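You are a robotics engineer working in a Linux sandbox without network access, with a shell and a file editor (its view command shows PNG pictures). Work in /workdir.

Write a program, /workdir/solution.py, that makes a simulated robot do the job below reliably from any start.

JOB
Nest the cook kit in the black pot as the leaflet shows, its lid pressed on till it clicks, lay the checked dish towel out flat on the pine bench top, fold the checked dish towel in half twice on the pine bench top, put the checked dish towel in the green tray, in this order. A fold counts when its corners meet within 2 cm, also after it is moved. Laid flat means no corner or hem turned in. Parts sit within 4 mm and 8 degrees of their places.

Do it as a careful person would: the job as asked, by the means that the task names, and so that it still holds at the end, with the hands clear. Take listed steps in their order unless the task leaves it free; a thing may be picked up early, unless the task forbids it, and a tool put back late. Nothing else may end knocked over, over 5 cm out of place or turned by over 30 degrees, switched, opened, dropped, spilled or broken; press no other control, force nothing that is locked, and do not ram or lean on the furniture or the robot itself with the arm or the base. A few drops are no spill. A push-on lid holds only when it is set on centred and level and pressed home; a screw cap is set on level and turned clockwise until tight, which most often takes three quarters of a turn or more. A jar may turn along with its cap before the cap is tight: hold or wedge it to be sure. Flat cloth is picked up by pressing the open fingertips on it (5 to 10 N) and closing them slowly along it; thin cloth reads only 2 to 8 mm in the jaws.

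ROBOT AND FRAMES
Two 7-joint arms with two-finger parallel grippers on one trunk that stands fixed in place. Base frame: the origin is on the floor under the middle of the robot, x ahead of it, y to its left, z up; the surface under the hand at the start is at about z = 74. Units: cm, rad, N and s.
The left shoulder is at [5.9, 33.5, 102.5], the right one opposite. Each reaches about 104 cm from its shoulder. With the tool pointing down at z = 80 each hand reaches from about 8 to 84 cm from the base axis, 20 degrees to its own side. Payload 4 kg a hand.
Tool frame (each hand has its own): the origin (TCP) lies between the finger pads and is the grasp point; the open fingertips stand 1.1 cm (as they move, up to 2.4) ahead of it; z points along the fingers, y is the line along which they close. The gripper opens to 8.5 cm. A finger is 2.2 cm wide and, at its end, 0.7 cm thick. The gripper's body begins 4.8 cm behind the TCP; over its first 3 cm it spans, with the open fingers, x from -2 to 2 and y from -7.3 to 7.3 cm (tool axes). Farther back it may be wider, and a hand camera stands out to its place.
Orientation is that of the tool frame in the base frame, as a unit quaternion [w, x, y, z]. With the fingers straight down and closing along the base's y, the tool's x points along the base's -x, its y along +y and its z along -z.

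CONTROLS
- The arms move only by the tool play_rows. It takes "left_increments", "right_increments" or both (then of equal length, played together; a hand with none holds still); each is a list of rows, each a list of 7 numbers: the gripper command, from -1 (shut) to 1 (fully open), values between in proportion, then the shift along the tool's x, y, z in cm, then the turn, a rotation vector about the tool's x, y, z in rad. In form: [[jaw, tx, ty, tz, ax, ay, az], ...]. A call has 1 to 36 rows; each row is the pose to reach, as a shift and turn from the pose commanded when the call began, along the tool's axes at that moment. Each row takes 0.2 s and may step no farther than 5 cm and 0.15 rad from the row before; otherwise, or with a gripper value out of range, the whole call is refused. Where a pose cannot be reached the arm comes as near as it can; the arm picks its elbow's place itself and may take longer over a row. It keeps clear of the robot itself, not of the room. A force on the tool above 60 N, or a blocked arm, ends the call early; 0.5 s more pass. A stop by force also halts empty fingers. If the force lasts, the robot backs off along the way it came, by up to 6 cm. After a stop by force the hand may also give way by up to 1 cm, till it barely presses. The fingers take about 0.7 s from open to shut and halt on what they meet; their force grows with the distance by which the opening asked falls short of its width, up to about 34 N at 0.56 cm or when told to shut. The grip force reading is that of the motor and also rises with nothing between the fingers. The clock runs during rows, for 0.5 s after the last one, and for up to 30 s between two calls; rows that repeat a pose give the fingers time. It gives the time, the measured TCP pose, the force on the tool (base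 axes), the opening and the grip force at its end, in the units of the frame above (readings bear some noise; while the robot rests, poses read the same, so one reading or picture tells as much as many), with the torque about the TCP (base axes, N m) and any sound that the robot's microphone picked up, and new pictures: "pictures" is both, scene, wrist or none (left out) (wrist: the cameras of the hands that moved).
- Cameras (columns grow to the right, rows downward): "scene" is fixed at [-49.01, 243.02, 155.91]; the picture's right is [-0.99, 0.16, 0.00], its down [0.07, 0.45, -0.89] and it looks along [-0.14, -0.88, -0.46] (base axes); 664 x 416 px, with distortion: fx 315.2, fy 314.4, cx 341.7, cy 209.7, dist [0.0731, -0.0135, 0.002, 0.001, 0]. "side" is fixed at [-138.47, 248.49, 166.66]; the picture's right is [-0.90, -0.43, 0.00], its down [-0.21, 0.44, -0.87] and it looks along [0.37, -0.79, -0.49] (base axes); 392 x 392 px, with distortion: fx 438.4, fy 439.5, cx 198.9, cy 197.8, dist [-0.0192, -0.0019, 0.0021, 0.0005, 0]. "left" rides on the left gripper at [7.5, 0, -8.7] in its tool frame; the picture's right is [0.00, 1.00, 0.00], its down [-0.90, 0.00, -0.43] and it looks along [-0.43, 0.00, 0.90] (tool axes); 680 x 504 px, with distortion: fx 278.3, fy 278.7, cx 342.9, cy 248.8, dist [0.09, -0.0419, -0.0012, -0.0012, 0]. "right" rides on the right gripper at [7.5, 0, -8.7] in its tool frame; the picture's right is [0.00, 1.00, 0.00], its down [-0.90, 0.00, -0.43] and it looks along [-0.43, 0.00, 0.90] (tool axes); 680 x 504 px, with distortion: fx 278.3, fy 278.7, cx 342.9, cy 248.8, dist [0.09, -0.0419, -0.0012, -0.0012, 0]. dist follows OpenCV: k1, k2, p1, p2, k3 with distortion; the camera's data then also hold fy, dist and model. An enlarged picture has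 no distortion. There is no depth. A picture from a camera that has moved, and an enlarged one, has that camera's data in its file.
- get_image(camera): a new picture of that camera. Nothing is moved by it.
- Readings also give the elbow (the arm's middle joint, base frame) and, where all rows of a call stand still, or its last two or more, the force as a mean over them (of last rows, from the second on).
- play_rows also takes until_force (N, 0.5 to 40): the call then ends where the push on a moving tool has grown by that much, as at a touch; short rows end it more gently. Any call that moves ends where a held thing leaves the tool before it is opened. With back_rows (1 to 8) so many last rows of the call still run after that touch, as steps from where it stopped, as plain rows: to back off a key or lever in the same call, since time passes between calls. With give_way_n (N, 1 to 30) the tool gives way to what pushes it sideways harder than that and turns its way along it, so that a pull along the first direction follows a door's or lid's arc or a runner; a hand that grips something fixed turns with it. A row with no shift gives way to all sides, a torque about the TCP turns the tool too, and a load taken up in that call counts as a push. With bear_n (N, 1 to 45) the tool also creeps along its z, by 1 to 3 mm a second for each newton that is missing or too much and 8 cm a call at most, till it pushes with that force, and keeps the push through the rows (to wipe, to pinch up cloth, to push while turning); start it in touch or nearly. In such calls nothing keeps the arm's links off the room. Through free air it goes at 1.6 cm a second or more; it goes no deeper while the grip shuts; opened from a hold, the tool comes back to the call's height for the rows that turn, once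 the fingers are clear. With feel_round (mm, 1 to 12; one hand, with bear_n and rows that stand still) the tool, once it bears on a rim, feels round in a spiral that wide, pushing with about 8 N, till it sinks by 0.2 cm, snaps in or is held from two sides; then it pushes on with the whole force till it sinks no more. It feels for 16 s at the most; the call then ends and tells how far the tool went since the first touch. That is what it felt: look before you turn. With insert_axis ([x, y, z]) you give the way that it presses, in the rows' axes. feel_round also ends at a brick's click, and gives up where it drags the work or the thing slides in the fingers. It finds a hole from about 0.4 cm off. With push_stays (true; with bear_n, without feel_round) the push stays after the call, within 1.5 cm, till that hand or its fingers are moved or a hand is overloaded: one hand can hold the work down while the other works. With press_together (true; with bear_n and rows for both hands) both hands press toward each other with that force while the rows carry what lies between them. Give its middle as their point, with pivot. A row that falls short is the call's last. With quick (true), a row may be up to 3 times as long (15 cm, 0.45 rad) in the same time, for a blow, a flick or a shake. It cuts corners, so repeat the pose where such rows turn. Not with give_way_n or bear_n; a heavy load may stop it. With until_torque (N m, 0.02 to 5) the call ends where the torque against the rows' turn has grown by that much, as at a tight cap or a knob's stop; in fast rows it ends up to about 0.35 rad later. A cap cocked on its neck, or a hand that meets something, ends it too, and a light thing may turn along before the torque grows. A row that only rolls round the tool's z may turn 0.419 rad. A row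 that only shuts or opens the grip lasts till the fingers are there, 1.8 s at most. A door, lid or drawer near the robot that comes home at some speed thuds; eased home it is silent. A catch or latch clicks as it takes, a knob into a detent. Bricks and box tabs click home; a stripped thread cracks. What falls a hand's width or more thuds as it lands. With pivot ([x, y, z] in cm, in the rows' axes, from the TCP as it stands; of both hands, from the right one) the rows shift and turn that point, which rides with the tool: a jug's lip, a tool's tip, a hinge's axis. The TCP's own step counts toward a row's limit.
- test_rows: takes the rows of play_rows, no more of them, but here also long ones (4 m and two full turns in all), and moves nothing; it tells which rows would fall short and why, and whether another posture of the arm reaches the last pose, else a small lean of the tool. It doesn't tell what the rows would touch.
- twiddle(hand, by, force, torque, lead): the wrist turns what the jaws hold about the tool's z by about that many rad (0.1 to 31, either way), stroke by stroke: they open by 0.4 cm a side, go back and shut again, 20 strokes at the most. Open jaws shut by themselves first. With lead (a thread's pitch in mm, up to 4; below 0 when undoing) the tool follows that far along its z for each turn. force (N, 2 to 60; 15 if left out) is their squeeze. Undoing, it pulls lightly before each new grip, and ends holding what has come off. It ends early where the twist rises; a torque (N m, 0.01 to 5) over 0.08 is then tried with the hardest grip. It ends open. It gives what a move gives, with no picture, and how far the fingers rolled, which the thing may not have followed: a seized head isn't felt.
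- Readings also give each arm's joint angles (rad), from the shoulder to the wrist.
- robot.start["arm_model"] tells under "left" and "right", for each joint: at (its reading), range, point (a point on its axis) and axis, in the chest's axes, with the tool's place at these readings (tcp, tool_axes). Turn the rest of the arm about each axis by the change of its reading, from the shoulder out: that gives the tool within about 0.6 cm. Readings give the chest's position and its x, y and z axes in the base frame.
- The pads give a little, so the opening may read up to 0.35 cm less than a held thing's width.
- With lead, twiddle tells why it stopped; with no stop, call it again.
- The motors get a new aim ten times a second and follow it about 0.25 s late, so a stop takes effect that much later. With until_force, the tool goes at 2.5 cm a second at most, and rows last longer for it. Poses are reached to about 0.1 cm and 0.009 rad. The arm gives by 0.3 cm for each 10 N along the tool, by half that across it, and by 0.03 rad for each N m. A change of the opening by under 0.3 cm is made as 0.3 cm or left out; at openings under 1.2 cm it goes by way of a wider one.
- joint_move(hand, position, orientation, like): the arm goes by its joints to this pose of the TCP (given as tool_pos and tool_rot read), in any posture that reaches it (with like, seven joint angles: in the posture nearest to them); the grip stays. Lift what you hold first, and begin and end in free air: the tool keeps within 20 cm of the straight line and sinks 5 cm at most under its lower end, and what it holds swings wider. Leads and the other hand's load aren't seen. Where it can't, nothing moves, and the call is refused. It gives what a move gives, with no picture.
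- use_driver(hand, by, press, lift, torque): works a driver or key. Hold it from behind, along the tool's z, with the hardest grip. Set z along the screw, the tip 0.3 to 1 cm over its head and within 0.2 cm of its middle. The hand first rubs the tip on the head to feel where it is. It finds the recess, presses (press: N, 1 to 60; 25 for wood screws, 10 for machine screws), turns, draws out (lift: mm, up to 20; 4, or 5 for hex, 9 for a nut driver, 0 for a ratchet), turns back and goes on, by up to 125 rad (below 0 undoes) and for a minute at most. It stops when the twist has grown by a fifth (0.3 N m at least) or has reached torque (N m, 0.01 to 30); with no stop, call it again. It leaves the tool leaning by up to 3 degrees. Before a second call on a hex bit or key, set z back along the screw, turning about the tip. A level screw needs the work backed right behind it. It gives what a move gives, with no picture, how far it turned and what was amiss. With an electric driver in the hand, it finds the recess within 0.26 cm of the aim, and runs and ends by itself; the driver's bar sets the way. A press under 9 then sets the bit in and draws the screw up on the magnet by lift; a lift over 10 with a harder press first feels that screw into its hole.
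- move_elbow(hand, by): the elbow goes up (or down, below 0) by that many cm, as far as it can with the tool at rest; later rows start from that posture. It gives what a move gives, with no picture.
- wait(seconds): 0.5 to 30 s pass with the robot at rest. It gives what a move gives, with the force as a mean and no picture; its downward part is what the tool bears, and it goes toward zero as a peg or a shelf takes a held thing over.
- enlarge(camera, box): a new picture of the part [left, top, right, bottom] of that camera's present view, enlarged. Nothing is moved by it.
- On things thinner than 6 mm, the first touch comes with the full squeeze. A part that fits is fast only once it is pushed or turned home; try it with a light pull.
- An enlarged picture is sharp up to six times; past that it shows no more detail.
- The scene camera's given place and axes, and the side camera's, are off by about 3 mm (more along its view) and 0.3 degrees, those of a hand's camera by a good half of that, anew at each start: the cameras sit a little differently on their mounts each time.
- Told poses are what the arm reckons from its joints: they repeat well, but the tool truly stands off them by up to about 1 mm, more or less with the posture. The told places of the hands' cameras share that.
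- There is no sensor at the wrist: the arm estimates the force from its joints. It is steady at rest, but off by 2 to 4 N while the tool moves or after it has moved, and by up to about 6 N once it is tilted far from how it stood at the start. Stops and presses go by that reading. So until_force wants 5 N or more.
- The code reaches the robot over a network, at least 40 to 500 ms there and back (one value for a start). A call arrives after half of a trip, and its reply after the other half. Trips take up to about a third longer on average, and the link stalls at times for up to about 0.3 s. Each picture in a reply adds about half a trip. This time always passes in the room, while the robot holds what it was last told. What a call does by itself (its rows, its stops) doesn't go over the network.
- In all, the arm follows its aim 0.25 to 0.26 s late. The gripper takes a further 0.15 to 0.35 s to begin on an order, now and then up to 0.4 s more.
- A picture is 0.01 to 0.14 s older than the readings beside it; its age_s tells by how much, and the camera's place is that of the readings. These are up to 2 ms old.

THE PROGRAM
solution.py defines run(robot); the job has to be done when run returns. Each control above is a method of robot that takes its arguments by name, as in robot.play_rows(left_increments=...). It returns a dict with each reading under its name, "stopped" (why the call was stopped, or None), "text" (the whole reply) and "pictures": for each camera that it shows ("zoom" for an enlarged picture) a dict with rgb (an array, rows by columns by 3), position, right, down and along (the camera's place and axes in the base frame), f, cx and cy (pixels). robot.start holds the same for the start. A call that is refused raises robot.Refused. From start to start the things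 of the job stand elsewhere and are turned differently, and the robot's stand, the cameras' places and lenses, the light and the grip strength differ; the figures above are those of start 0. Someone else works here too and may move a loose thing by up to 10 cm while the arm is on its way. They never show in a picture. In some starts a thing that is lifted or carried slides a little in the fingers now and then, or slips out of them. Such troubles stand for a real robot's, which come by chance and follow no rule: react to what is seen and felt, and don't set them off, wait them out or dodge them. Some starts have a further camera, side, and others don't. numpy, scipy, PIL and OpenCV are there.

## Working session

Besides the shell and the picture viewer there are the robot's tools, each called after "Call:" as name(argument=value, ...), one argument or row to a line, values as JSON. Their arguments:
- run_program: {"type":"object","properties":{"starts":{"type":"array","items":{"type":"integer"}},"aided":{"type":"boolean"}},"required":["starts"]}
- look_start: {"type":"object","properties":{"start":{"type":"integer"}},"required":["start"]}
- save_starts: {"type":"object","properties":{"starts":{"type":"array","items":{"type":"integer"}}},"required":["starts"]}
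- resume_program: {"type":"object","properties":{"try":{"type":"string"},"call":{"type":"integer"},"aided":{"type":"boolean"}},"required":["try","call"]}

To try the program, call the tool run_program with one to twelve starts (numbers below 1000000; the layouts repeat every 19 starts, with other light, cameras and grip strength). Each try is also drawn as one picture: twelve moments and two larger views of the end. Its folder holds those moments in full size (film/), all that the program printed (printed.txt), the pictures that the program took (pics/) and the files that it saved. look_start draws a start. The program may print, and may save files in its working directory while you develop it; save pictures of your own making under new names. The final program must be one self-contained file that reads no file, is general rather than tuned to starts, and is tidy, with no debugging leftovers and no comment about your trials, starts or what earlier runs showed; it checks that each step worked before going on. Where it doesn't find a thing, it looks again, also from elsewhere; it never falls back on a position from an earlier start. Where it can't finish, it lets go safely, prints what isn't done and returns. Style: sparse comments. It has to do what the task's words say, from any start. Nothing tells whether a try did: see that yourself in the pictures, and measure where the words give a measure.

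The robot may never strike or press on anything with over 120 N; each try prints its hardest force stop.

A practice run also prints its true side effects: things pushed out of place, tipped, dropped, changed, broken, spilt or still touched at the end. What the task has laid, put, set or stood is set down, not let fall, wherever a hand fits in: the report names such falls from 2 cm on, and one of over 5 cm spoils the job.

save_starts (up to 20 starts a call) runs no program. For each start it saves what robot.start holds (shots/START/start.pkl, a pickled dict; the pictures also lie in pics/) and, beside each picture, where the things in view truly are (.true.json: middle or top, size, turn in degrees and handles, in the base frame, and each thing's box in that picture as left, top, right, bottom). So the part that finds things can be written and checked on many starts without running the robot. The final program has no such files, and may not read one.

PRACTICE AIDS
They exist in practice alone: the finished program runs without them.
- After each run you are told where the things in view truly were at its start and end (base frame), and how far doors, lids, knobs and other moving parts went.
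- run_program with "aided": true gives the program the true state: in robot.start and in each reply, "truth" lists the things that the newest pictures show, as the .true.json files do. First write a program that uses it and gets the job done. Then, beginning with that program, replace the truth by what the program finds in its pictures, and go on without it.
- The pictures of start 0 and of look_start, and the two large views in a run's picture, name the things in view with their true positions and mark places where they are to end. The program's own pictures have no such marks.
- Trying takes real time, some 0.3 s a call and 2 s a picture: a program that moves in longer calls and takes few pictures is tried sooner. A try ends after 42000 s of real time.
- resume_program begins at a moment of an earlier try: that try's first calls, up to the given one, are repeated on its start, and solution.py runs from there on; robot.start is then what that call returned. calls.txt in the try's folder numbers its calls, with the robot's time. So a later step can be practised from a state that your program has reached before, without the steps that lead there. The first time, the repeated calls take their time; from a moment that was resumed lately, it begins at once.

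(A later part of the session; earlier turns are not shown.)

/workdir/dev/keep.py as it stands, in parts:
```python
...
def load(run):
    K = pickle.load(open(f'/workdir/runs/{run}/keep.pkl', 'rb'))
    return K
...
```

```bash
cd /workdir && cat src/g_towel.py
```

```text
# ---------------------------------------------------------------- the towel

# A pinch: where, the way its ridge runs, the opening, the hand's places and turns later on
# (None: the camera points against the ridge's way), how far it may turn to fit, and its lean along the ridge.
Pinch = namedtuple('Pinch', 'place ridge gap stations slack lean', defaults=[(), 0.7, 0.0])


class Towel:
    INSET = 3.0

    def __init__(self, arms, bench):
        self.arms, self.bench, self.fingers = arms, bench, Fingers(arms)
        self.place = bench.place
        self.random = np.random.default_rng(0)
        self.calibrated = False
        self.layers = 1
        self.obstacles = [(bench.pot, LID.radius, BOARD + LID.seat + 1.0), (bench.pot, 1.5, BOARD + 10.0)]

    # ------------------------------------------------------------ looking

    def cloth(self, hand, view, around=None):
        low, high = (self.place(-4, LANE + 10), self.place(56, -6)) if around is None else (around - 9, around + 9)
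        return Cloth(view, self.bench.pine.setdefault(hand, pine_colour(view)), low, high, self.arms.width(hand),
                     BENCH + 0.25 * self.layers)

    def park(self):
        self.arms.travel('left', within_reach('left', Pose(at(self.place(14, -18), 104), 2.4, OPEN)), 96)

    def look(self, target=None, height=130):
        """The towel from above, with both hands free."""
        self.park()
        target = self.place(25, 24) if target is None else target
        cloth = self.cloth('right', self.bench.look('right', target, height))
        towel(TAG[0])
        return cloth

    def calibrate(self, hand, place):
        """Find a camera's mounting error from two opposite views of the flat towel."""
        views = []
        for turn in (-np.pi / 2, np.pi / 2):
            self.arms.travel(hand, within_reach(hand, Pose(at(place, BENCH + 11), easy_yaw(hand, place) + turn, OPEN)), 85)
            views.append(self.cloth(hand, self.arms.look(hand), place))
        shift = views[1].shift_from(views[0], place)
        if shift is not None and norm(shift) < 1.2:
            self.arms.mount[hand] -= self.arms.matrix(hand).T @ at(shift / 2, 0)

    def in_lane(self, places, margin=2.5):
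        out, right = (np.asarray(places) - self.place(0, 0)).T * vec(1, -1).reshape(2, *[1] * (np.ndim(places) - 1))
        return (out > margin - 0.5) & (out < 50 - margin) & (right > margin) & (right < LANE - margin)

    # ------------------------------------------------------------ taking hold

    def pose_for(self, hand, pinch):
        yaw = pinch.ridge
        if pinch.stations is not None:
            yaw = least_twisted(hand, yaw, [(pinch.place, 0.0), *pinch.stations])
        lean = pinch.lean * np.cos(yaw - pinch.ridge)
        return pinch_pose(hand, pinch.place, yaw, pinch.gap, self.obstacles, pinch.slack, lean)

    def take(self, cloth, pinches, flat=True, anchor=(0.0, 0.0)):
        """Pinch the cloth as it was seen; raises Upset if it has moved meanwhile or will not be held."""
        arms = self.arms
        poses = {hand: self.pose_for(hand, pinch) for hand, pinch in pinches.items()}
        if any(pose is None for pose in poses.values()):
            raise Upset('out of reach')
        arms.both(*[{hand: within_reach(hand, pose.shifted(z=rise)) for hand, pose in poses.items()} for rise in (16, 8)])
        for hand, pinch in pinches.items():
            near = self.cloth(hand, arms.look(hand), pinch.place)
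            shift = near.shift_from(cloth, pinch.place) if flat else np.zeros(2)
            if shift is None or near.grid.read(widened(near.grid, near.mask, 1.5), pinch.place[None])[0] < 0.5:
                raise Upset('moved')
            poses[hand] = poses[hand].shifted(*shift)
        aimed(poses)
        for attempt in range(3):
            for hand in self.fingers.pinch(poses, 9 + attempt, anchor):
                del poses[hand]
            if not poses:
                return
            gap = max(pose.gap for pose in poses.values())
            self.fingers.spread(list(poses), gap)
            poses = {hand: pose.but(gap=gap + 0.6) for hand, pose in poses.items()}
        raise Upset('missed')

    def corner_pinch(self, corner, stations=()):
        inward = unit(corner.hems[0] + corner.hems[1])
        return Pinch(corner.tip + self.INSET * inward, angle_of(inward), 4.0, stations)

    def tip_pinch(self, cloth, outward, stations=()):
        """A pinch at the cloth's farthest tip this way."""
        points = cloth.points[self.in_lane(cloth.points, 1.0)]
        if len(points) < 200:
            raise Upset('not in view')
        tip = points[np.argmax(points @ outward)]
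        inward = unit(points[np.linalg.norm(points - tip, axis=1) < 7].mean(0) - tip)
        return Pinch(tip + 2.6 * inward, angle_of(inward), 5.0, stations)

    def put_down(self):
        """Lay whatever is still held in the lane, and free both hands."""
        arms, fingers = self.arms, self.fingers
        holders = [hand for hand in HANDS if fingers.holding(hand)]
        if holders and max(fingers.tip(hand)[2] for hand in holders) < BENCH + 2:
            fingers.spread(holders, 4.0)
            holders = []
        for hand in HANDS:
            if hand not in holders[-1:]:
                arms.jaws([hand], [OPEN])
                arms.travel(hand, within_reach(hand, Pose(at(self.place(18, 26 - 44 * SIDE[hand]), 108), np.pi, OPEN)), 96)
        for hand in holders[-1:]:
            start, end = self.place(24, 26 + 10 * SIDE[hand]), self.place(18, 26 - 16 * SIDE[hand])
            yaw = arms.pose(hand).yaw
            tips = at(fingers.tip(hand), 116), at(start, 122), at(end, BENCH + 8), at(end, BENCH + 2)
            for tip in tips:
                arms.move(hand, tip_pose(hand, tip, yaw, 0.0))
            arms.jaws([hand], [5.0] * 2)
            fingers.withdraw([hand], 14)

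    # ------------------------------------------------------------ laying it flat

    def hand_over(self, holder):
        """Trail the hanging towel across the bench, take its last tip with the other hand, and stretch it."""
        arms, fingers, side = self.arms, self.fingers, SIDE[holder]
        other = HANDS[holder == 'left']
        arms.travel(other, within_reach(other, Pose(at(self.place(22, 24 + 40 * side), 112), np.pi, OPEN)), 96)
        start, end = self.place(15, 24 + 8 * side), self.place(15, 23 - 39 * side)
        turn = wrap(np.pi / 2 - arms.pose(holder).yaw, 0.0, np.pi)
        if twist(holder, end, arms.pose(holder).yaw + turn) > 2.5:
            turn = 0.0
        fingers.lead(holder, at(fingers.tip(holder) * 0.5 + at(start, 0) * 0.5, 108), at(start, 127), turn=turn)
        arms.pause(0.8)
        fingers.lead(holder, at((start + end) / 2, 103), at(end, 96), step=2.5)
        TAG[0] = 'tip'
        cloth = self.cloth(other, self.bench.look(other, self.place(16, 26), 108))
        towel('tip')
        self.take(cloth, {other: self.tip_pinch(cloth, vec(0, -side))}, flat=False)
        fingers.carry(Line(at(self.place(20, 25.5), 108), np.pi / 2, 27.0))
        return fingers.stretch(norm(SIZE) - 6.5)

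    def shake_out(self, cloth):
        """From any heap: get two opposite corners, then two neighbouring ones, and lay the towel by those."""
        arms, fingers = self.arms, self.fingers
        corners = [corner for corner in cloth.corners() if self.in_lane(corner.tip) and corner.flaw < 0.15]
        pinches = [self.corner_pinch(corner) for corner in corners]
        pinches += [self.tip_pinch(cloth, heading(angle)) for angle in np.pi / 2 + self.random.normal(0, 0.4) + np.arange(6)]
        pinches = [pinch for pinch in pinches if self.pose_for('left', pinch) is not None]
        if not pinches:
            raise Upset('out of reach')
        arms.travel('right', within_reach('right', Pose(at(self.place(22, 64), 112), np.pi, OPEN)), 96)
        self.take(cloth, {'left': pinches[0]}, flat=False)
        for holder in ('left', 'right', 'left'):
            span = self.hand_over(holder)
            log('span', span); towel('stretched')
            if span > 45:
                break
            fingers.carry(fingers.line()._replace(span=26.0))
            arms.jaws([holder], [5.0] * 2)
        else:
            raise Upset('tangled')
        fingers.carry(Line(at(self.place(40, 25.5), 107), np.pi / 2, span - 0.5))
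        arms.pause(0.8)
        fingers.carry(*[Line(at(self.place(out, 25.5), z), np.pi / 2, span - 0.5) for out, z in ((22, 87), (7, 79))], step=2.5)
        arms.jaws(['left'], [5.0] * 2)
        fingers.withdraw(['left'], 14)
        TAG[0] = 'tips'
        cloth = self.cloth('left', self.bench.look('left', self.place(26, 24), 112))
        towel('tips')
        held, stations = fingers.tip('right')[:2], [(self.place(0, 6), 0.7), (self.place(36, 6), 0.7)]
        corners = [corner for corner in cloth.corners() if corner.tip[0] > held[0] + 12 and self.in_lane(corner.tip)]
        log('  tips', [c.flaw for c in corners])
        if corners:
            corner = min(corners, key=lambda c: c.flaw - 0.004 * norm(c.tip - held))
            pinch, hem = self.corner_pinch(corner, stations), np.argmax(np.array(corner.hems) @ (held - corner.tip))
        else:
            pinch = self.tip_pinch(cloth, vec(1, 0.2), stations)
            hem = int(norm(pinch.place - held) > 35)
        self.take(cloth, {'left': pinch}, flat=bool(corners))
        self.lay(hem, 1)

    def lay(self, hem, way):
        """Hang the towel from the held hem and draw it onto the bench, away from the robot (way 1) or toward it."""
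        fingers = self.fingers
        right, depth = 5.3 + SIZE[hem] / 2, SIZE[1 - hem]

        def line(out, rise, span, toe=0.0):
            return Line(at(self.place(out, right), BENCH + rise), np.pi / 2, span, toe * way)

        fingers.carry(line(24, depth - 6, min(fingers.line().span, SIZE[hem] - 9)))
        span = fingers.stretch(SIZE[hem] - 6.3)
        style = pick('style', ['plain', 'toe', 'back'])
        log('  lay', hem, way, span, style)
        if way > 0:
            end = depth + 1 - 4.0 * (hem == 0)
            fingers.carry(line(12, depth + 2, span), line(-4, depth + 2, span), line(-4, depth - 7, span))
        else:
            end = 6.0
            fingers.carry(line(36, depth + 2, span), line(48, depth + 1, span))
            self.arms.pause(1.0)
        toe = 0.3 * (style == 'toe')
        if style == 'back':
            fingers.carry(line(end - 9 * way, 8, span), line(end + 0.5 * way, 3.5, span), line(end - 1.2 * way, 0.6, span + 0.3), step=2.0)
        else:
            fingers.carry(line(end - 11 * way, 8, span, toe), line(end - 2 * way, 2, span, toe), line(end, 0.6, span + 0.3, toe), step=2.0)
        fingers.spread(HANDS, 4.3, {hand: ((2.5 + 0.8 * (style == 'back')) * way, 2.2 * SIDE[hand]) for hand in HANDS})
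        laid(hem, way, style)

    def best_hem(self, corners):
        """The two neighbouring corners to lay the towel by: (hem, way, pinches), or None."""
        options = []
        for a, b in permutations(corners, 2):
            for hem in (0, 1):
                along, length = unit(b.tip - a.tip), norm(b.tip - a.tip)
                inward = a.hems[1 - hem] + b.hems[1 - hem]
                if min(a.hems[hem] @ along, -b.hems[hem] @ along) < 0.8 or norm(inward) < 1.4 \
                        or not 0.72 < length / SIZE[hem] < 1.06:
                    continue
                way, turn = np.sign(across(along) @ -inward), wrap(np.pi / 2 - angle_of(-along))
                stations = [(self.place(out, 6), turn) for out in (0, 40)], [(self.place(out, 38), turn) for out in (0, 40)]
                pinches = {hand: self.corner_pinch(*pair) for hand, pair in zip(HANDS, zip((a, b), stations))}
                if abs(turn) < (2.0 if way > 0 else 1.0) and all(
                        self.in_lane(pinch.place, 2.0) and self.pose_for(hand, pinch) for hand, pinch in pinches.items()):
                    cost = a.flaw + b.flaw + 0.03 * abs(turn) + 0.25 * (way < 0) - 0.03 * hem + self.random.normal(0, 0.02)
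                    options.append((cost, hem, way, pinches))
        return min(options, key=lambda option: option[0])[1:] if options else None

    def lies_flat(self, cloth, lattice, tries):
        if lattice.shape[:2] != tuple(CHECKS):
            return False
        flaws = [corner.flaw for corner in sheet_corners(lattice, cloth.corners())]
        faults = np.isnan(lattice[..., 0]).sum() + 2 * cloth.short_stubs(lattice)
        log('  faults', faults, cloth.short_stubs(lattice), flaws)
        return faults <= 3 and max(flaws) < min(0.16 + 0.01 * tries, 0.23)

    def lay_out(self, cloth, lattice, tries):
        corners = cloth.corners()
        if lattice.shape[:2] == tuple(CHECKS):
            corners = sheet_corners(lattice, corners)
        choice = self.best_hem(corners) if tries % 5 < 4 and np.isfinite(lattice[..., 0]).sum() > 50 else None
        if choice:
            self.take(cloth, choice[2])
            self.lay(*choice[:2])
        else:
            self.shake_out(cloth)

    # ------------------------------------------------------------ folding

    def take_crease(self, cloth, ends, gap, anchor=(0.0, 0.0)):
        """Pinch the two ends of a line, both ridges along it."""
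        left, right = sorted(ends, key=lambda end: -end @ heading(0.75 * np.pi))
        ridge, span = angle_of(left - right), norm(left - right)
        self.take(cloth, {hand: Pinch(end, ridge, gap, None, 0.15, float(self.fingers.splay(hand, 0.0, span)[0]))
                          for hand, end in zip(HANDS, (left, right))}, anchor=anchor)

    def draw_on(self, y, depth, edge, end):
        """Lift the held crease, and draw what hangs from it over an edge (x, z) until it lies at the end (x, z)."""
        arms, fingers = self.arms, self.fingers
        here = fingers.line()
        closeups(arms)

        def line(x, z):
            return Line(vec(x, y, z), np.pi / 2, here.span)

        high = edge[1] + depth + 2
        lifted = here._replace(middle=at(here.middle, high))
        fingers.carry(lifted, line(edge[0] + 12, high), line(edge[0] - 3, high), step=2.5)
        arms.pause(0.8)
        folds('hang')
        fingers.carry(line(edge[0] - 3, high - 7), line(end[0] - 7, edge[1] + 4), line(end[0] - 1, end[1] + 1.5),
                      line(end[0], end[1] + 0.8), step=1.5)
        folds('laid')
        arms.jaws(HANDS, [2.0] * 2)
        arms.both({hand: arms.pose(hand).shifted(x=2.6) for hand in HANDS}, step=0.7)
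        fingers.withdraw(HANDS)

    def fold(self, cloth, ends, gap, y, depth):
        """Fold along the line between the ends."""
        self.take_crease(cloth, ends, gap)
        self.draw_on(y, depth, (self.bench.edge, BENCH), (self.bench.edge + depth + 6, BENCH))

    def fold_first(self, cloth, lattice):
        TAG[0] = 'fold1'
        ends = [sheet_fit(lattice, (column, 5))[0] for column in (0, 8)]
        if not self.calibrated:
            self.calibrated = True
            for hand in HANDS[::-1]:
                self.calibrate(hand, self.place(18, 26 - 12 * SIDE[hand]))
                self.fingers.withdraw([hand], 12)
                self.arms.travel(hand, within_reach(hand, Pose(at(self.place(18, 26 - 26 * SIDE[hand]), 100), np.pi, OPEN)), 96)
            log('mounts', self.arms.mount['left'], self.arms.mount['right'])
        self.fold(cloth, ends, pick('gap1', [4.0, 4.8]), min(self.bench.board - 24, -14), SIZE[1] / 2)
        self.layers = 2

    def fold_second(self, cloth, lattice):
        TAG[0] = 'fold2'
        if lattice[4, -1, 0] < lattice[4, 0, 0]:
            lattice = lattice[:, ::-1]
        ends = [sheet_fit(lattice, (4, row))[0] for row in (0.05, 4.45)]
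        self.fold(cloth, ends, pick('gap2', [5.0, 6.0]), min(self.bench.board - 14.5, -6), SIZE[0] / 2)
        self.layers = 4

    def halved(self, cloth, lattice):
        folds('fold1'); log('  outline', cloth.outline()[2])
        return lattice.shape[0] == 9 and lattice.shape[1] in (5, 6)

    def quartered(self, cloth):
        folds('fold2'); log('  outline', cloth.outline()[2])
        return abs(cloth.outline()[2] - SIZE / 2).max() < 4

    # ------------------------------------------------------------ into the tray

    def stow(self, cloth):
        TAG[0] = 'stow'
        middle, onward, (depth, width) = cloth.outline()
        tray = self.bench.tray
        gap, inset, hold = pick('stow', [(4.0, 1.2, 1.0), (5.0, 1.8, 1.0), (4.0, 1.4, 0.0)])
        crease = middle + onward * (depth / 2 - inset)
        ends = [crease + side * across(onward) * (width / 2 - 2.2) for side in (1, -1)]
        self.take_crease(cloth, ends, gap, -onward * hold)
        self.draw_on(tray.centre[1], depth, (tray.centre[0] - TRAY_SIDE / 2, TRAY_RIM), (tray.centre[0] + 7.0, TRAY_FLOOR))

    def run(self):
        self.park()
        self.bench.bring_tray(LANE)
        tries = 0
        for _ in range(40):
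            TAG[0] = 'state'
            cloth = self.look() if self.layers == 1 else self.look(self.place(18, 22), 118)
            lattice = cloth.lattice()
            log('  sees', lattice.shape[:2], np.isfinite(lattice[..., 0]).sum())
            try:
                if self.layers == 4 and self.quartered(cloth):
                    self.bench.bring_tray(self.bench.board - cloth.points[:, 1].min() + 3.5)
                    self.stow(self.look(cloth.outline()[0], 112))
                    self.look(self.bench.tray.centre, 112); folds('stowed')
                    self.bench.return_tray()
                    self.look(self.bench.tray.centre, 112); folds('final')
                    return
                elif self.layers == 2 and self.halved(cloth, lattice):
                    self.fold_second(cloth, lattice)
                elif self.lies_flat(cloth, lattice, tries):
                    self.fold_first(cloth, lattice)
                else:
                    self.layers = 1
                    tries += 1
                    if tries > 7: break
                    self.lay_out(cloth, lattice, tries - 1)
            except Upset as upset:
                log('UPSET', upset)
                self.put_down()
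        raise Failed('the towel is not folded')
```

```bash
cd /workdir && cat src/d_cloth.py src/f_bench.py
```

```text
# ---------------------------------------------------------------- seeing the towel

PITCH = 3.96
CHECKS = np.array([9, 11])
SIZE = CHECKS * PITCH
WHITE, PALE, DARK = 0.3, 0.75, 1.04

# A corner: its tip, the directions of its short and its long hem, and how unlike a flat corner it looks.
Corner = namedtuple('Corner', 'tip hems flaw')


def weave(along, over):
    """The towel's blueness at a place measured from a crossing, along and across the dark stripe."""
    pale, dark = (ramp(abs(wrap(distance, 0.0, PITCH)), 0.8, 0.35) for distance in (along, over))
    return WHITE + np.maximum(pale * (PALE - WHITE), dark * (DARK - WHITE))


def widened(grid, mask, radius):
    return ndimage.distance_transform_edt(~mask) * grid.cell <= radius


class Cloth:
    """What a picture shows of the towel, taken as lying on the bench."""

    def __init__(self, view, pine, low, high, gap=OPEN, z=BENCH + 0.3):
        self.grid = grid = Grid(low, high, 0.2)
        points = grid.points(z)
        colours, seen = view.sample(points)
        self.seen = seen & view.past_fingers(points, gap)
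        tint = tints(colours, pine)
        self.blue = np.clip(tint[..., BLUE] - tint[..., RED], 0, DARK) * ramp(tint[..., BLUE], -0.1, 0.05) * self.seen
        self.stripes = ndimage.binary_opening((self.blue > 0.55) & (tint[..., BLUE] > 0.3), iterations=1)
        labels, count = ndimage.label(~widened(grid, ~widened(grid, self.stripes, 2.4), 2.4))
        sizes = np.bincount(labels[self.stripes], minlength=count + 2)[1:]
        self.mask = ndimage.binary_fill_holes(labels == sizes.argmax() + 1)
        self.area = self.mask.sum() * grid.cell ** 2
        self.points = grid.xy[self.mask]

    def best_matches(self, scores, floor, spacing):
        """Places, layer numbers and values of the local best of a stack of score maps."""
        best, which = scores.max(0), scores.argmax(0)
        peaks = (best == ndimage.maximum_filter(best, int(spacing / self.grid.cell))) & (best > floor)
        return zip(self.grid.xy[peaks], which[peaks], best[peaks])

    def crossings(self):
        """Places where two stripes cross flat, and the dark stripe's direction at each."""
        offsets, weight = self.grid.disc(1.7)
        mean = correlate(self.blue, weight)
        spread = np.sqrt(np.maximum(correlate(self.blue ** 2, weight) - mean ** 2, 0.02))
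        angles, scores = np.arange(30) * np.pi / 30, []
        for angle in angles:
            pattern = weave(offsets @ heading(angle), offsets @ across(heading(angle)))
            pattern -= (pattern * weight).sum()
            scores.append(correlate(self.blue, pattern * weight / np.sqrt((pattern ** 2 * weight).sum())) / spread)
        found = list(self.best_matches(np.array(scores) * self.mask, 0.78, 4.6))
        return np.reshape([xy for xy, _, _ in found], (-1, 2)), [heading(angles[k]) for _, k, _ in found]

    def lattice(self):
        """The largest unbroken patch of crossings, as an array of places by column and row (nan: none)."""
        places, ways = self.crossings()
        free, best = set(range(len(places))), {(0, 0): vec(np.nan, np.nan)}
        while free:
            first = free.pop()
            patch, queue = {(0, 0): places[first]}, [((0, 0), ways[first])]
            for cell, way in queue:
                for step in ((1, 0), (-1, 0), (0, 1), (0, -1)):
                    onward = step[0] * way + step[1] * across(way)
                    offsets = places - patch[cell]
                    misses = np.hypot((offsets @ onward - PITCH + 0.3) / 1.1, offsets @ across(onward) / 1.2)
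                    k, there = misses.argmin(), (cell[0] + step[0], cell[1] + step[1])
                    if misses[k] < 1 and k in free and there not in patch and abs(ways[k] @ way) > 0.85:
                        free.remove(k)
                        patch[there] = places[k]
                        queue.append((there, ways[k] * np.sign(ways[k] @ way)))
            best = max(best, patch, key=len)
        cells = np.array(list(best)) - np.min(list(best), axis=0)
        lattice = np.full((*(cells.max(0) + 1), 2), np.nan)
        lattice[tuple(cells.T)] = list(best.values())
        return lattice

    def corners(self):
        """The corners that lie fairly flat with bare bench beside them, best first."""
        offsets, _ = self.grid.disc(5.6)
        shapes, flaws = [], []
        for angle in np.arange(48) * np.pi / 24:
            ways = heading(angle), across(heading(angle))
            a, b = offsets @ ways[0], offsets @ ways[1]
            inside = ramp(np.minimum(a, b) + PITCH / 2, -0.2, 0.2)
            weight = np.maximum(abs(a + 0.1), abs(b + 0.1)) < 2.9
            beside = (abs(np.minimum(a, b) + 3.4) < 0.6) & (np.maximum(a, b) < 3.5)
            weight = weight / weight.sum()
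            energy = correlate(self.blue ** 2, weight)
            clutter = correlate(self.stripes | ~self.seen, beside / beside.sum())
            for hems, pattern in ((ways, weave(a, b) * inside), (ways[::-1], weave(b, a) * inside)):
                error = energy - 2 * correlate(self.blue, weight * pattern) + (weight * pattern ** 2).sum()
                flaws.append(np.sqrt(np.maximum(error, 0)) + clutter)
                shapes.append(hems)
        found = [Corner(xy - PITCH / 2 * (shapes[k][0] + shapes[k][1]), shapes[k], -float(score))
                 for xy, k, score in self.best_matches(-np.array(flaws) - ~self.mask, -0.25, 8.0)]
        return sorted(found, key=lambda corner: corner.flaw)

    def short_stubs(self, lattice):
        """How many stripes end short of where the hem should be."""
        count = 0
        for rows in (lattice, lattice[::-1], lattice.swapaxes(0, 1), lattice.swapaxes(0, 1)[::-1]):
            outer = np.where(np.isnan(rows[0]), 2 * rows[1] - rows[2], rows[0])
            inner = np.where(np.isnan(rows[1]), (outer + rows[2]) / 2, rows[1])
            for end, before in zip(outer[1:-1], inner[1:-1]):
                way = unit(end - before)
                spots = end + 1.4 * way + np.outer([-0.4, 0.0, 0.4], across(way))
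                count += not (np.isfinite(spots).all() and self.grid.read(self.blue, spots).max() > 0.5)
        return count

    def shift_from(self, earlier, place):
        """How far the cloth round this place has moved since an earlier picture, or None if it is unlike."""
        offsets = np.moveaxis(np.mgrid[-30:31, -30:31], 0, -1) * 0.2
        shared = self.grid.read(self.seen, place + offsets) > 0.99
        now = self.grid.read(blur(self.blue, 1.5), place + offsets)[shared]
        before = blur(earlier.blue, 1.0)
        best = np.zeros(2)
        for step in (0.25, 0.04):
            shifts = best + np.moveaxis(np.mgrid[-5:6, -5:6], 0, -1).reshape(-1, 2) * step
            scores = [np.nan_to_num(np.corrcoef(now, earlier.grid.read(before, place + offsets[shared] - shift))[0, 1])
                      for shift in shifts]
            best = shifts[np.argmax(scores)]
        log('  shift', best, max(scores))
        return best if max(scores) > 0.6 else None

    def outline(self):
        """The smallest rectangle round the cloth: its middle, the way of its shorter sides, and its sides."""
        middle, sides, degrees = cv2.minAreaRect(self.points.astype(np.float32))
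        angle = np.radians(degrees) + np.pi / 2 * (sides[1] < sides[0])
        return vec(*middle), heading(wrap(angle, 0.0, np.pi)), np.sort(sides)


def sheet_fit(lattice, cell):
    """The place of a lattice cell and the steps along columns and rows there, from the crossings round it."""
    cells = np.argwhere(np.isfinite(lattice[..., 0]))
    weight = np.exp(-np.linalg.norm(cells - cell, axis=1) / 0.8)[:, None]
    terms = np.column_stack([np.ones(len(cells)), cells - cell])
    return np.linalg.lstsq(terms * weight, lattice[tuple(cells.T)] * weight, rcond=None)[0]


def sheet_corners(lattice, found):
    """The corners of a whole lattice: as found where they lie flat, else where they belong."""
    corners = []
    for signs in ((1, 1), (1, -1), (-1, 1), (-1, -1)):
        place, *steps = sheet_fit(lattice, np.where(np.array(signs) > 0, 0, CHECKS - 1))
        hems = tuple(sign * unit(step) for sign, step in zip(signs, steps))
        missing = np.isnan(lattice[::signs[0], ::signs[1], 0][:2, :2])
        spare = Corner(place - PITCH / 2 * (hems[0] + hems[1]), hems, 0.25 + 0.06 * missing.sum())
        near = [corner for corner in found if norm(corner.tip - spare.tip) < 2 and not missing[0, 0]]
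        corners.append(near[0] if near else spare)
    return corners


# ---------------------------------------------------------------- the bench and the tray

TRAY_SIDE, TRAY_RIM, TRAY_FLOOR = 29.0, BENCH + 3.0, BENCH + 0.4
LANE = 54.0

Tray = namedtuple('Tray', 'centre turn')


def find_tray(view, pine):
    """The middle and turn of what the picture shows of the green tray, and whether that is all of it."""
    grid = Grid((5, -105), (95, 10), 0.2)
    colours, seen = view.sample(grid.points(TRAY_RIM))
    tint = tints(colours, pine)
    green = seen & (tint[..., BLUE] < -0.08) & (tint[..., RED] < -0.22)
    labels, _ = ndimage.label(ndimage.binary_opening(green, iterations=2))
    cells = grid.xy[labels == np.bincount(labels[labels > 0], minlength=2)[1:].argmax() + 1]
    if len(cells) * grid.cell ** 2 < 100:
        return None, False
    centre, sides, degrees = cv2.minAreaRect(cells.astype(np.float32))
    log('  tray', centre, sides, wrap(degrees, 0, 90), 'true', TRUTH.get('camp tray', {}).get('top'), TRUTH.get('camp tray', {}).get('yaw'))
    tray = Tray(vec(*centre), wrap(np.radians(degrees), 0.0, np.pi / 2))
    return tray, max(abs(side - TRAY_SIDE) for side in sides) < 1.6


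def brightening(view, pine, grid, axis):
    """The change of lightness across each line of the grid, as a median along the line."""
    colours, seen = view.sample(grid.points(BENCH))
    light = np.where(seen, tints(colours, pine)[..., LIGHT], np.nan)
    change = np.roll(light, -3, axis) - np.roll(light, 3, axis)
    profile = np.median(np.nan_to_num(change), axis=1 - axis)
    profile[:3] = profile[-3:] = 0
    return ndimage.uniform_filter1d(profile, 3)


class Bench:
    """Knows the free part of the bench top, and slides the tray out of it and back."""

    def __init__(self, arms, pot):
        self.arms, self.pot = arms, pot
        self.pine = {}
        self.tray = self.home = None

    def place(self, out, right):
        """A place given from the bench's near edge and from the kit board's right edge."""
        return vec(self.edge + out, self.board - right)

    def look(self, hand, target, height, yaw=np.pi):
        self.arms.travel(hand, aimed_pose(hand, target, height, yaw), 92)
        view = self.arms.look(hand)
        self.pine.setdefault(hand, pine_colour(view))
        return view

    def survey(self):
        """Find the bench's near edge and the board's right edge."""
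        for target in (vec(40, -16), vec(34, -6), vec(46, -24)):
            view = self.look('right', self.pot * vec(0, 1) + target, 126)
            grid = Grid((12, self.pot[1] - 40), (42, self.pot[1] - 4), 0.25)
            rise = brightening(view, self.pine['right'], grid, 0)
            self.edge = grid.xy[np.flatnonzero(rise > 0.2).max(initial=3) - 3, 0, 0]
            grid = Grid((self.edge + 6, self.pot[1] - 26), (self.edge + 30, self.pot[1] + 10), 0.25)
            fall = -brightening(view, self.pine['right'], grid, 1)
            self.board = grid.xy[0, np.argmax(fall > 0.6 * fall.max()) + 3, 1]
            log('bench', self.edge, self.board, rise.max(), fall.max(), 'pot says', self.pot - vec(30.3, 6.8))
            if rise.max() > 0.2 and fall.max() > 0.13:
                return
        raise Failed('the free part of the bench is not found')

    def locate_tray(self, guess):
        for offset in ((0, 0), (0, 0), (0, 0), (0, -12), (0, 0), (6, 12), (0, 0)):
            aim = guess + offset
            tray, whole = find_tray(self.look('right', aim, 126), self.pine['right'])
            if whole and norm(tray.centre - aim) < 7:
                return tray
            guess = tray.centre if tray else guess
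        raise Failed('the tray is not found')

    @staticmethod
    def rim_grip(tray, gap):
        """The right hand's pose astride the middle of the tray's left rim."""
        rim = tray.centre + across(heading(tray.turn)) * (TRAY_SIDE / 2 - 0.2)
        return Pose(at(rim, TRAY_RIM - 1.6 + tip_ahead(0.0)), tray.turn + np.pi, gap)

    def slide_tray(self, goal):
        """Take the tray by its rim and slide it to the goal."""
        arms = self.arms
        for _ in range(6):
            self.tray = tray = self.locate_tray(self.tray.centre)
            if norm(tray.centre - goal.centre) < 1.5 and abs(tray.turn - goal.turn) < 0.08:
                return
            grip = self.rim_grip(tray, 3.0)
            arms.travel('right', within_reach('right', grip.shifted(z=3)), 88)
            if not arms.move('right', within_reach('right', grip), step=0.5, until_force=7):
                arms.jaws(['right'], [0.0] * 2)
                log('  rim', arms.width('right'), arms.squeeze('right'))
                if 0.12 < arms.width('right') < 1.0:
                    self.home = self.home or tray
                    stages = [Tray(tray.centre + (goal.centre - tray.centre) * vec(min(2 * t, 1), t),
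                                   tray.turn + (goal.turn - tray.turn) * t) for t in (0.5, 1.0)]
                    arms.move('right', *[within_reach('right', self.rim_grip(stage, 0.0)) for stage in stages], step=1.5)
                    self.tray = goal
                arms.jaws(['right'], [1.6] * 2)
            arms.move('right', within_reach('right', arms.pose('right').shifted(z=8)))
        raise Failed('the tray does not slide')

    def bring_tray(self, right):
        """Set the tray square at the bench's edge, its left rim this far from the board."""
        self.tray = self.tray or Tray(self.place(20, 55), 0.0)
        self.slide_tray(Tray(self.place(TRAY_SIDE / 2 + 2.5, right + TRAY_SIDE / 2), 0.0))

    def return_tray(self):
        if self.home:
            self.slide_tray(self.home)
```

```bash
cd /workdir && cat src/b_see.py dev/dbg.py dev/t.py dev/t_f2.py dev/t_f3.py dev/t_pinch.py dev/pics.py dev/raw.py dev/res.py; ls runs | tail -30
```

```text
class Grid:
    """A square-celled map of a level patch; rows run along x, columns along y."""

    def __init__(self, low, high, cell):
        self.low, self.cell = np.asarray(low, float), cell
        self.shape = tuple(np.ceil((np.asarray(high) - self.low) / cell).astype(int))
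        self.xy = self.place(np.moveaxis(np.indices(self.shape), 0, -1))

    def place(self, index):
        return self.low + np.asarray(index) * self.cell

    def index(self, xy):
        return (np.asarray(xy)[..., :2] - self.low) / self.cell

    def points(self, z):
        return np.dstack([self.xy, np.full(self.shape, z)])

    def read(self, layer, xy):
        index = np.moveaxis(self.index(xy), -1, 0)
        flat = ndimage.map_coordinates(layer.astype(np.float32), index.reshape(2, -1), order=1)
        return flat.reshape(index.shape[1:])

    def peak(self, layer):
        return self.place(np.unravel_index(layer.argmax(), self.shape)), float(layer.max())

    def distance(self, xy):
        return np.linalg.norm(self.xy - xy, axis=-1)

    def disc(self, outer, inner=-1.0):
        """Offsets of a kernel's cells, and weights that average over a ring."""
        reach = int(np.ceil(outer / self.cell)) + 1
        offsets = np.moveaxis(np.mgrid[-reach:reach + 1, -reach:reach + 1], 0, -1) * self.cell
        radius = np.linalg.norm(offsets, axis=-1)
        weight = np.clip(np.minimum(outer - radius, radius - inner) / self.cell + 0.5, 0, 1)
        return offsets, (weight / weight.sum()).astype(np.float32)

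    def ring_mean(self, layer, outer, inner=-1.0):
        return correlate(layer, self.disc(outer, inner)[1])


def correlate(layer, kernel):
    return cv2.filter2D(layer.astype(np.float32), -1, kernel.astype(np.float32), borderType=cv2.BORDER_CONSTANT)


def blur(layer, sigma):
    return cv2.GaussianBlur(layer.astype(np.float32), (0, 0), sigma)


def ramp(value, low, high):
    return np.clip((value - low) / (high - low), 0, 1)


def log_colour(colours):
    return np.log(colours + 14.0)


LIGHT, RED, BLUE = range(3)


def tints(colours, reference):
    """Lightness, redness and blueness against a reference colour."""
    change = log_colour(colours) - reference
    return np.stack([change.mean(-1), change[..., 0] - change[..., 1], change[..., 2] - change[..., 1]], -1)


def pine_colour(view):
    """The colour of the bench top in this picture: the brighter, warmer part of what lies level with it."""
    points = Grid((25, -80), (80, 55), 1.0).points(BENCH)
    colours, seen = view.sample(points)
    colours = log_colour(colours[seen & view.past_fingers(points)])
    warmth = colours[:, 0] - colours[:, 2]
    colours = colours[warmth >= np.percentile(warmth, 30)]
    lightness = colours.mean(1)
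    return np.median(colours[lightness >= np.median(lightness)], axis=0)


def edge_field(colours, seen, soft=0.035):
    """Edge direction as a doubled angle, of length near 1 on a clear edge."""
    smooth = blur(log_colour(colours), 0.8)
    dx, dy = np.gradient(smooth, axis=(0, 1))
    xx, yy, xy = (blur((a * b).mean(-1), 0.8) for a, b in ((dx, dx), (dy, dy), (dx, dy)))
    scale = seen / (xx + yy + soft ** 2)
    return (xx - yy) * scale, 2 * xy * scale


def circle_evidence(grid, colours, seen, radius):
    """For each cell, how much of a circle round it lies on edges that run along it."""
    cosine, sine = edge_field(colours, seen)
    offsets, weight = grid.disc(radius + 0.1, radius - 0.1)
    angle = 2 * np.arctan2(offsets[..., 1], offsets[..., 0])
    return correlate(cosine, weight * np.cos(angle)) + correlate(sine, weight * np.sin(angle))


Circle = namedtuple('Circle', 'centre radius support')


def fit_circle(view, centre, z, radius, reach=0.5, spread=0.0, bright=False):
    """The level circle that best fits the edges (or bright lines) near a guess; support is 0 to 1."""
    spokes = heading(np.linspace(0, 2 * np.pi, 120, endpoint=False)).T
    cell = 0.02
    for span in (reach, 0.12):
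        margin = 1.5 * span + spread + 0.4
        radii = np.arange(radius - margin, radius + margin, cell)
        ring = centre + spokes[:, None] * radii[None, :, None]
        colours, seen = view.sample(np.dstack([ring, np.full(ring.shape[:2], z)]))
        smooth = ndimage.gaussian_filter(log_colour(colours), (0.7, 0.05 / cell, 0), mode=('wrap', 'nearest', 'nearest'))
        if bright:
            light = smooth.mean(-1)
            strength = np.maximum(light - ndimage.grey_opening(light, (1, int(0.4 / cell))), 0) * 6 * seen
        else:
            strength = np.sqrt((np.gradient(smooth, cell, axis=1) ** 2).mean(-1)) * seen
        strength /= strength + 1.2
        steps = np.linspace(-span, span, 25)
        shifts = np.stack(np.meshgrid(steps, steps), -1).reshape(-1, 2)
        best = Circle(centre, radius, -1.0)
        for size in radius + np.arange(-spread, spread + 1e-6, 0.01):
            where = (size + shifts @ spokes.T - radii[0]) / cell
            rays = np.broadcast_to(np.arange(len(spokes)), where.shape)
            scores = ndimage.map_coordinates(strength, [rays, where], order=1).mean(1)
            if scores.max() > best.support:
                best = Circle(centre + shifts[scores.argmax()], size, float(scores.max()))
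        centre = best.centre
    return best

# ================================================================ development hooks
import pickle, traceback, os, time as _time
KEEP, TRUTH, TAG = [], {}, ['']

class Spy:
    def __init__(s, robot):
        s._r = robot; s.Refused = robot.Refused; s.start = robot.start; s.now = dict(robot.start); s._note(robot.start); s.n = 0
    def _note(s, r):
        for t in r.get('truth') or []: TRUTH[t['name']] = t
        if 'left_tool_pos' in r: s.now = {k: v for k, v in r.items() if k not in ('pictures', 'truth', 'arm_model')}
        if r.get('pictures'):
            pics = {k: dict(p, rgb=cv2.imencode('.png', np.ascontiguousarray(p['rgb']))[1]) for k, p in r['pictures'].items() if k not in ('scene', 'side')}
            KEEP.append({'pictures': pics, 'truth': r.get('truth'), 'last': s.now, 'tag': TAG[0]})
        for x in (r.get('text') or '').split('\n'):
            if 'out of reach' in x or 'heard' in x or ('stopped' in x and 'force on the tool changed' not in x): log('   !!', x[:170])
        return r
    def __getattr__(s, name):
        f = getattr(s._r, name)
        def call(**kw):
            s.n += name != 'test_rows'
            return s._note(f(**kw)) if name != 'test_rows' else f(**kw)
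        return call

SPY, LOG = [None], []
def log(*a):
    s = SPY[0]
    def f(v):
        if isinstance(v, (np.ndarray, list, tuple)):
            try: return str(np.round(np.array(v, float), 2).tolist())
            except Exception: return str(v)
        return f'{v:.2f}' if isinstance(v, (float, np.floating)) else str(v)
    LOG.append((f"[{s.n} {s.now.get('time', 0):.0f}s p{len(KEEP) - 1}] " if s else '') + ' '.join(f(v) for v in a))

def spied(body):
    def run(robot):
        SPY[0] = Spy.__new__(Spy); SPY[0].n = 0; SPY[0].now = {}; SPY[0].__init__(robot)
        try:
            body(SPY[0])
        except Exception:
            log(traceback.format_exc()); print(traceback.format_exc().strip().split('\n')[-1][-200:])
        finally:
            pickle.dump(KEEP, open('keep.pkl', 'wb')); open('log.txt', 'w').write('\n'.join(LOG) + '\n')
    return run

TRUE_NAME = {'pot': 'black billy pot', 'windscreen ring': 'windscreen ring', 'brass dish': 'brass dish', 'can stove': 'purple can stove', 'flame cover': 'orange flame cover', 'fuel measure': 'white fuel measure', 'lid': 'billy lid'}
def T(part): return np.array(TRUTH.get(TRUE_NAME[part.name], {}).get('centre', [np.nan] * 3)[:2])
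def TZ(part): return TRUTH.get(TRUE_NAME[part.name], {}).get('centre', [np.nan] * 3)[2] - part.height / 2
def towel(tag=''):
    t = TRUTH['checked dish towel']; C = np.array(t['own_corners'])
    log(tag, 'towel', ' '.join('%.0f,%.0f,%.1f' % (c[0], c[1], c[2] - 74) for c in C), t['lies_open'], 'top %.1f' % (t['top_z'] - 74), 'sides', ' '.join('%.1f' % norm(C[i] - C[i - 1]) for i in range(4))); return C
def corners_now():
    SPY[0].get_image(camera='scene'); KEEP.pop()
    return np.array(TRUTH['checked dish towel']['own_corners'])
def folds(tag):
    C = corners_now() if tag in ('laid', 'hang') else np.array(TRUTH['checked dish towel']['own_corners'])
    if np.ptp(C[:, :2], axis=0).max() > 20:
        C = C[np.argsort(-C[:, 1])]; P = [c[np.argsort(-c[:, 2])] for c in (C[:2], C[2:])]
        log('RESULT', tag, 'bottom-top L', np.round(P[0][1] - P[0][0], 1), 'R', np.round(P[1][1] - P[1][0], 1))
    elif tag == 'hang':
        log('RESULT', tag, np.round(C - C.mean(0), 1))
    else:
        log('  by index', np.round(C - vec(*C.mean(0)[:2], 74), 1))
        C = C[np.argsort(-C[:, 2])]
        log('RESULT', tag, 'max %.1f' % max(norm((a - b)[:2]) for a in C for b in C), np.round(C[1:] - C[0], 1))
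def laid(*a):
    C = corners_now(); t = TRUTH['checked dish towel']
    log('RESULT lay', *a, t['lies_open'], 'top %.1f' % (t['top_z'] - 74), ' '.join('%.1f' % norm(C[i] - C[i - 1]) for i in range(4)))
def aimed(poses):
    if TAG[0] == 'fold1':
        C = np.array(TRUTH['checked dish towel']['own_corners'])[:, :2]
        M = [(C[i] + C[i - 1]) / 2 for i in range(4) if norm(C[i] - C[i - 1]) > 39]
        if len(M) == 2:
            tips = {h: (p.p + p.matrix[:, 2] * tip_ahead(p.gap))[:2] for h, p in poses.items()}
            n = across(unit(M[0] - M[1])); n *= np.sign(n @ across(tips['left'] - tips['right']))
            log('RESULT aim back', [(t - M[0]) @ n for t in tips.values()])
import random as _random
VARIANT = {}
def pick(name, options):
    v = _random.SystemRandom().choice(options); log('RESULT pick', name, v) if name != 'style' else 0; return v
FIX = {}
_pick = pick
def pick(name, options): return _pick(name, [FIX[name]] if name in FIX else options)
def setup(robot, E, B):
    a = Arms(robot); a.pause(0.5)
    b = Bench(a, vec(E + 30.3, B + 6.8)); b.edge, b.board = E, B
    b.tray = Tray(b.place(17, 68.5), 0.0)
    return a, b, Towel(a, b)
def closeups(arms):
    if FIX.get('close'):
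        for h in HANDS: arms.look(h, (270, 280, 410, 384))

def body(robot):
    a = Arms(robot)
    a.square_up('left', camera_pose('left', (56, 24), 126, np.pi)); a.square_up('right', camera_pose('right', (56, -36), 126, np.pi))
    view = a.look('left'); pot = find_parts(view, [POT])['pot']
    b = Bench(a, pot); b.pine['left'] = pine_colour(view); TAG[0] = 'bench'
    b.survey(); Towel(a, b).run()

run = spied(body)

def body(robot):
    a, b, t = setup(robot, 21.75, 2.0); t.layers = 2; f = t.fingers
    a.mount['left'] += vec(-0.37, 0.04, 0); a.mount['right'] += vec(-0.02, 0.04, 0)
    FIX.update(close=1, gap2=5.0, stow=(4.0, 1.2, 1.0))
    TAG[0] = 'state'; cloth = t.look(b.place(18, 22), 118)
    t.fold_second(cloth, cloth.lattice())
    cloth = t.look(b.place(18, 22), 118)
    if t.quartered(cloth):
        b.bring_tray(b.board - cloth.points[:, 1].min() + 3.5)
        t.stow(t.look(cloth.outline()[0], 112))
        t.look(b.tray.centre, 112); folds('stowed')

run = spied(body)

def body(robot):
    a, b, t = setup(robot, 21.75, 2.0); t.layers = 2; f = t.fingers
    a.mount['left'] += vec(-0.37, 0.04, 0); a.mount['right'] += vec(-0.02, 0.04, 0)
    FIX.update(close=1)
    TAG[0] = 'state'; cloth = t.look(b.place(18, 22), 118); lattice = cloth.lattice()
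    if lattice[4, -1, 0] < lattice[4, 0, 0]: lattice = lattice[:, ::-1]
    ends = [sheet_fit(lattice, (4, row))[0] + vec(0, OFFSET) for row in (0.05, 4.45)]
    log(ends, corners_now())
    t.fold(cloth, ends, 6.4, -12.5, 17.8)
    t.layers = 4; t.look(b.place(18, 22), 118); folds('fold2')

OFFSET = -1.6
run = spied(body)

def setup(robot, E, B):
    a = Arms(robot); a.pause(0.5)
    b = Bench(a, vec(E + 30.3, B + 6.8)); b.edge, b.board = E, B
    return a, b, Towel(a, b)

def body(robot):
    a, b, t = setup(robot, 21.75, 2.0); t.layers = 2; f = t.fingers
    C = corners_now(); near = C[:, 0].mean(); mid = C[:, 1].mean(); h = 'left'
    a.travel('right', Pose(vec(45, -50, 105), np.pi, OPEN), 100)
    for dy, gap, lean, inset, press in [(0, 5.0, 0.2, 2.2, 9), (0, 5.0, 0.0, 2.2, 9), (0, 7.0, 0.0, 2.2, 9), (0, 6.0, 0.0, 1.2, 14)]:
        pose = pinch_pose(h, vec(near + inset, mid + dy), 0.0, gap, [], 0.1, lean)
        a.travel(h, pose.shifted(z=8), 86)
        C0 = corners_now()
        TAG[0] = 'x'
        f.pinch({h: pose}, press, (0, 0)); a.look(h, (250, 290, 430, 424)); C1 = corners_now()
        a.move(h, a.pose(h).shifted(z=5), step=1.0); a.look(h, (200, 230, 480, 440)); C2 = corners_now()
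        log('RESULT', gap, lean, inset, press, 'width', a.width(h), 'pinch dy', (C1 - C0)[:, 1], 'lift dy', (C2 - C0)[:, 1], 'z', C0[:, 2] - 74)
        a.move(h, a.pose(h).shifted(z=-5), step=1.0); f.spread([h], 8.0)

run = spied(body)
"""pics.py cols cell RUN:i,j ...  rectified pictures from several runs (box env BOX)"""
exec(open('/workdir/dev/tops.py').read().split("if __name__")[0])
box = eval(os.environ.get('BOX', '(16,76,-55,20)')); ims = []
for a in sys.argv[3:]:
    R, I = a.split(':'); r, s = R.split('_'); K = load(f'{r}_start{s}')
    for i in eval('[' + I + ']'): ims.append(label(top(K[i], box, float(sys.argv[2])), f'{s}:{i} {K[i]["tag"]}'))
sheet(ims, int(sys.argv[1]))
"""raw.py RUN cols width [indices]"""
exec(open('/workdir/dev/tops.py').read().split("if __name__")[0])
R = sorted(os.listdir('/workdir/runs'))[-1] if sys.argv[1] == '-' else sys.argv[1]
K = load(R); I = eval('[' + sys.argv[4] + ']') if len(sys.argv) > 4 else range(len(K)); w = int(sys.argv[3]); ims = []
for i in I:
    if K[i]['pictures'] and K[i]['tag']:
        im = bgr(pic(K[i])); ims.append(label(cv2.resize(im, (w, im.shape[0] * w // im.shape[1]), interpolation=cv2.INTER_AREA), f'{i} {K[i]["tag"]}'))
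sheet(ims, int(sys.argv[2]))
import sys,glob,re
for d in sorted(glob.glob(f'/workdir/runs/{sys.argv[1]}_*')):
    L=open(d+'/log.txt').read().split('\n'); out=[]; tag=''
    for l in L:
        m=re.match(r'\[(\d+) (\d+)s p(\d+)\] +(.*)',l)
        if m and re.search(sys.argv[2],m[4]): out.append(('p'+m[3]+' ' if 'p' in sys.argv[3:] else '')+('c'+m[1]+' ' if 'c' in sys.argv[3:] else '')+m[4].replace('RESULT ','').replace(', ',',').replace('bottom-top ',''))
    print(d.split('start')[1],'|'.join(out))
026_start47
026_start49
027_start49
028_start0
029_start0
030_start0
031_start0
032_start0
033_start0
034_start0
035_start0
036_start0
037_start10
037_start5
038_start100
038_start101
038_start102
038_start103
038_start104
038_start105
038_start106
038_start107
038_start108
038_start109
038_start110
038_start111
039_start101
040_start101
041_start101
042_start101
```

```bash
cd /workdir && cat runs/*/log.txt | grep -a -E "sides|RESULT lay" | python3 -c "
import sys,re,collections
L=[]
for l in sys.stdin:
    m=re.search(r'([01]\.\d+) top (\d+\.\d) (?:sides )?(\S+) (\S+) (\S+) (\S+)',l)
    if m and float(m[1])>0.75: L.append(tuple(map(float,m.groups())))
for r in sorted(set(L),key=lambda r:r[1])[:90]: print(r)
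"; python3 - <<'E'
import json,glob
for f in sorted(glob.glob('/workdir/shots/0/pics/*scene*.true.json')+glob.glob('/workdir/shots/0/*scene*.true.json')):
    d=json.load(open(f))
    for t in (d if isinstance(d,list) else d.get('things',d)):
        if 'towel' in str(t)[:80] or 'tray' in str(t)[:60]: print(t)
E
```

```text
(0.98, 0.6, 42.9, 35.1, 42.5, 35.4)
(0.99, 0.7, 42.9, 34.8, 42.9, 34.9)
(0.98, 0.7, 43.3, 34.8, 43.2, 34.8)
(0.99, 0.8, 43.3, 35.0, 43.3, 34.9)
(1.0, 0.9, 43.4, 34.7, 42.5, 35.1)
(0.98, 1.0, 43.3, 35.1, 42.6, 34.9)
(0.98, 1.1, 43.2, 34.9, 42.9, 34.4)
(0.98, 1.2, 42.0, 34.8, 42.0, 35.7)
(1.0, 1.2, 43.0, 34.6, 43.1, 35.7)
(0.98, 1.2, 43.5, 34.9, 41.9, 35.3)
(0.97, 1.2, 43.0, 34.2, 42.5, 34.6)
(0.97, 1.3, 43.1, 33.3, 43.0, 34.3)
(0.98, 1.3, 42.1, 34.6, 41.7, 35.6)
(0.96, 1.3, 42.2, 34.2, 42.7, 35.8)
(0.98, 1.3, 43.3, 33.8, 41.1, 35.2)
(0.97, 1.3, 42.8, 34.3, 42.8, 33.7)
(0.96, 1.3, 39.7, 34.6, 42.6, 34.3)
(0.94, 1.4, 42.4, 34.4, 37.0, 35.2)
(0.97, 1.4, 43.7, 34.9, 41.4, 35.6)
(0.95, 1.4, 43.0, 32.9, 42.8, 35.4)
(0.97, 1.4, 42.8, 34.2, 43.0, 34.7)
(0.97, 1.5, 43.0, 32.6, 41.6, 35.5)
(0.97, 1.6, 40.7, 34.8, 42.3, 35.5)
(0.96, 1.6, 43.1, 34.9, 42.1, 34.5)
(0.95, 1.6, 43.1, 34.7, 37.2, 35.1)
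(0.98, 1.6, 42.7, 33.5, 42.4, 35.4)
(0.97, 1.6, 43.3, 32.9, 40.7, 35.3)
(0.95, 1.6, 42.4, 33.8, 40.5, 35.6)
(0.98, 1.6, 43.6, 32.6, 41.4, 35.3)
(0.97, 1.7, 42.7, 33.4, 41.5, 34.8)
(0.97, 1.8, 40.0, 34.8, 42.9, 35.7)
(0.94, 1.9, 42.8, 31.3, 43.3, 35.5)
(0.97, 1.9, 43.6, 33.3, 39.8, 35.2)
(0.94, 1.9, 42.9, 30.7, 40.2, 34.8)
(0.82, 2.2, 34.7, 35.4, 43.3, 20.6)
(0.96, 2.2, 41.8, 33.7, 39.7, 35.5)
(0.81, 2.2, 42.8, 35.0, 42.8, 21.2)
(0.89, 2.4, 41.4, 26.2, 41.9, 34.1)
(0.94, 2.4, 42.4, 34.3, 40.7, 35.6)
(0.86, 2.4, 39.9, 33.3, 39.8, 35.3)
(0.87, 2.4, 38.4, 32.8, 31.4, 35.5)
(0.8, 2.6, 41.8, 34.4, 43.1, 17.2)
(0.91, 2.6, 41.1, 33.6, 36.4, 35.5)
(0.92, 2.7, 42.1, 34.0, 40.6, 35.5)
(0.88, 3.5, 36.7, 34.7, 39.1, 35.2)
{'name': 'checked dish towel', 'centre': [44.8, -21.9, 76.7], 'corners': [[40.4, -33.0, 74.5], [46.6, -35.7, 74.7], [49.7, -7.1, 75.3], [44.0, -8.9, 74.2]], 'top_z': 82.7, 'own_corners': [[47.0, -34.4, 74.1], [41.2, -24.8, 74.1], [51.6, -10.4, 74.1], [45.3, -27.0, 80.6]], 'lies_open': 0.15, 'box': [160, 151, 183, 167]}
{'name': 'camp tray', 'top': [40.0, -56.0, 74.4], 'size': [28.4, 28.4], 'yaw': -93.0}
```

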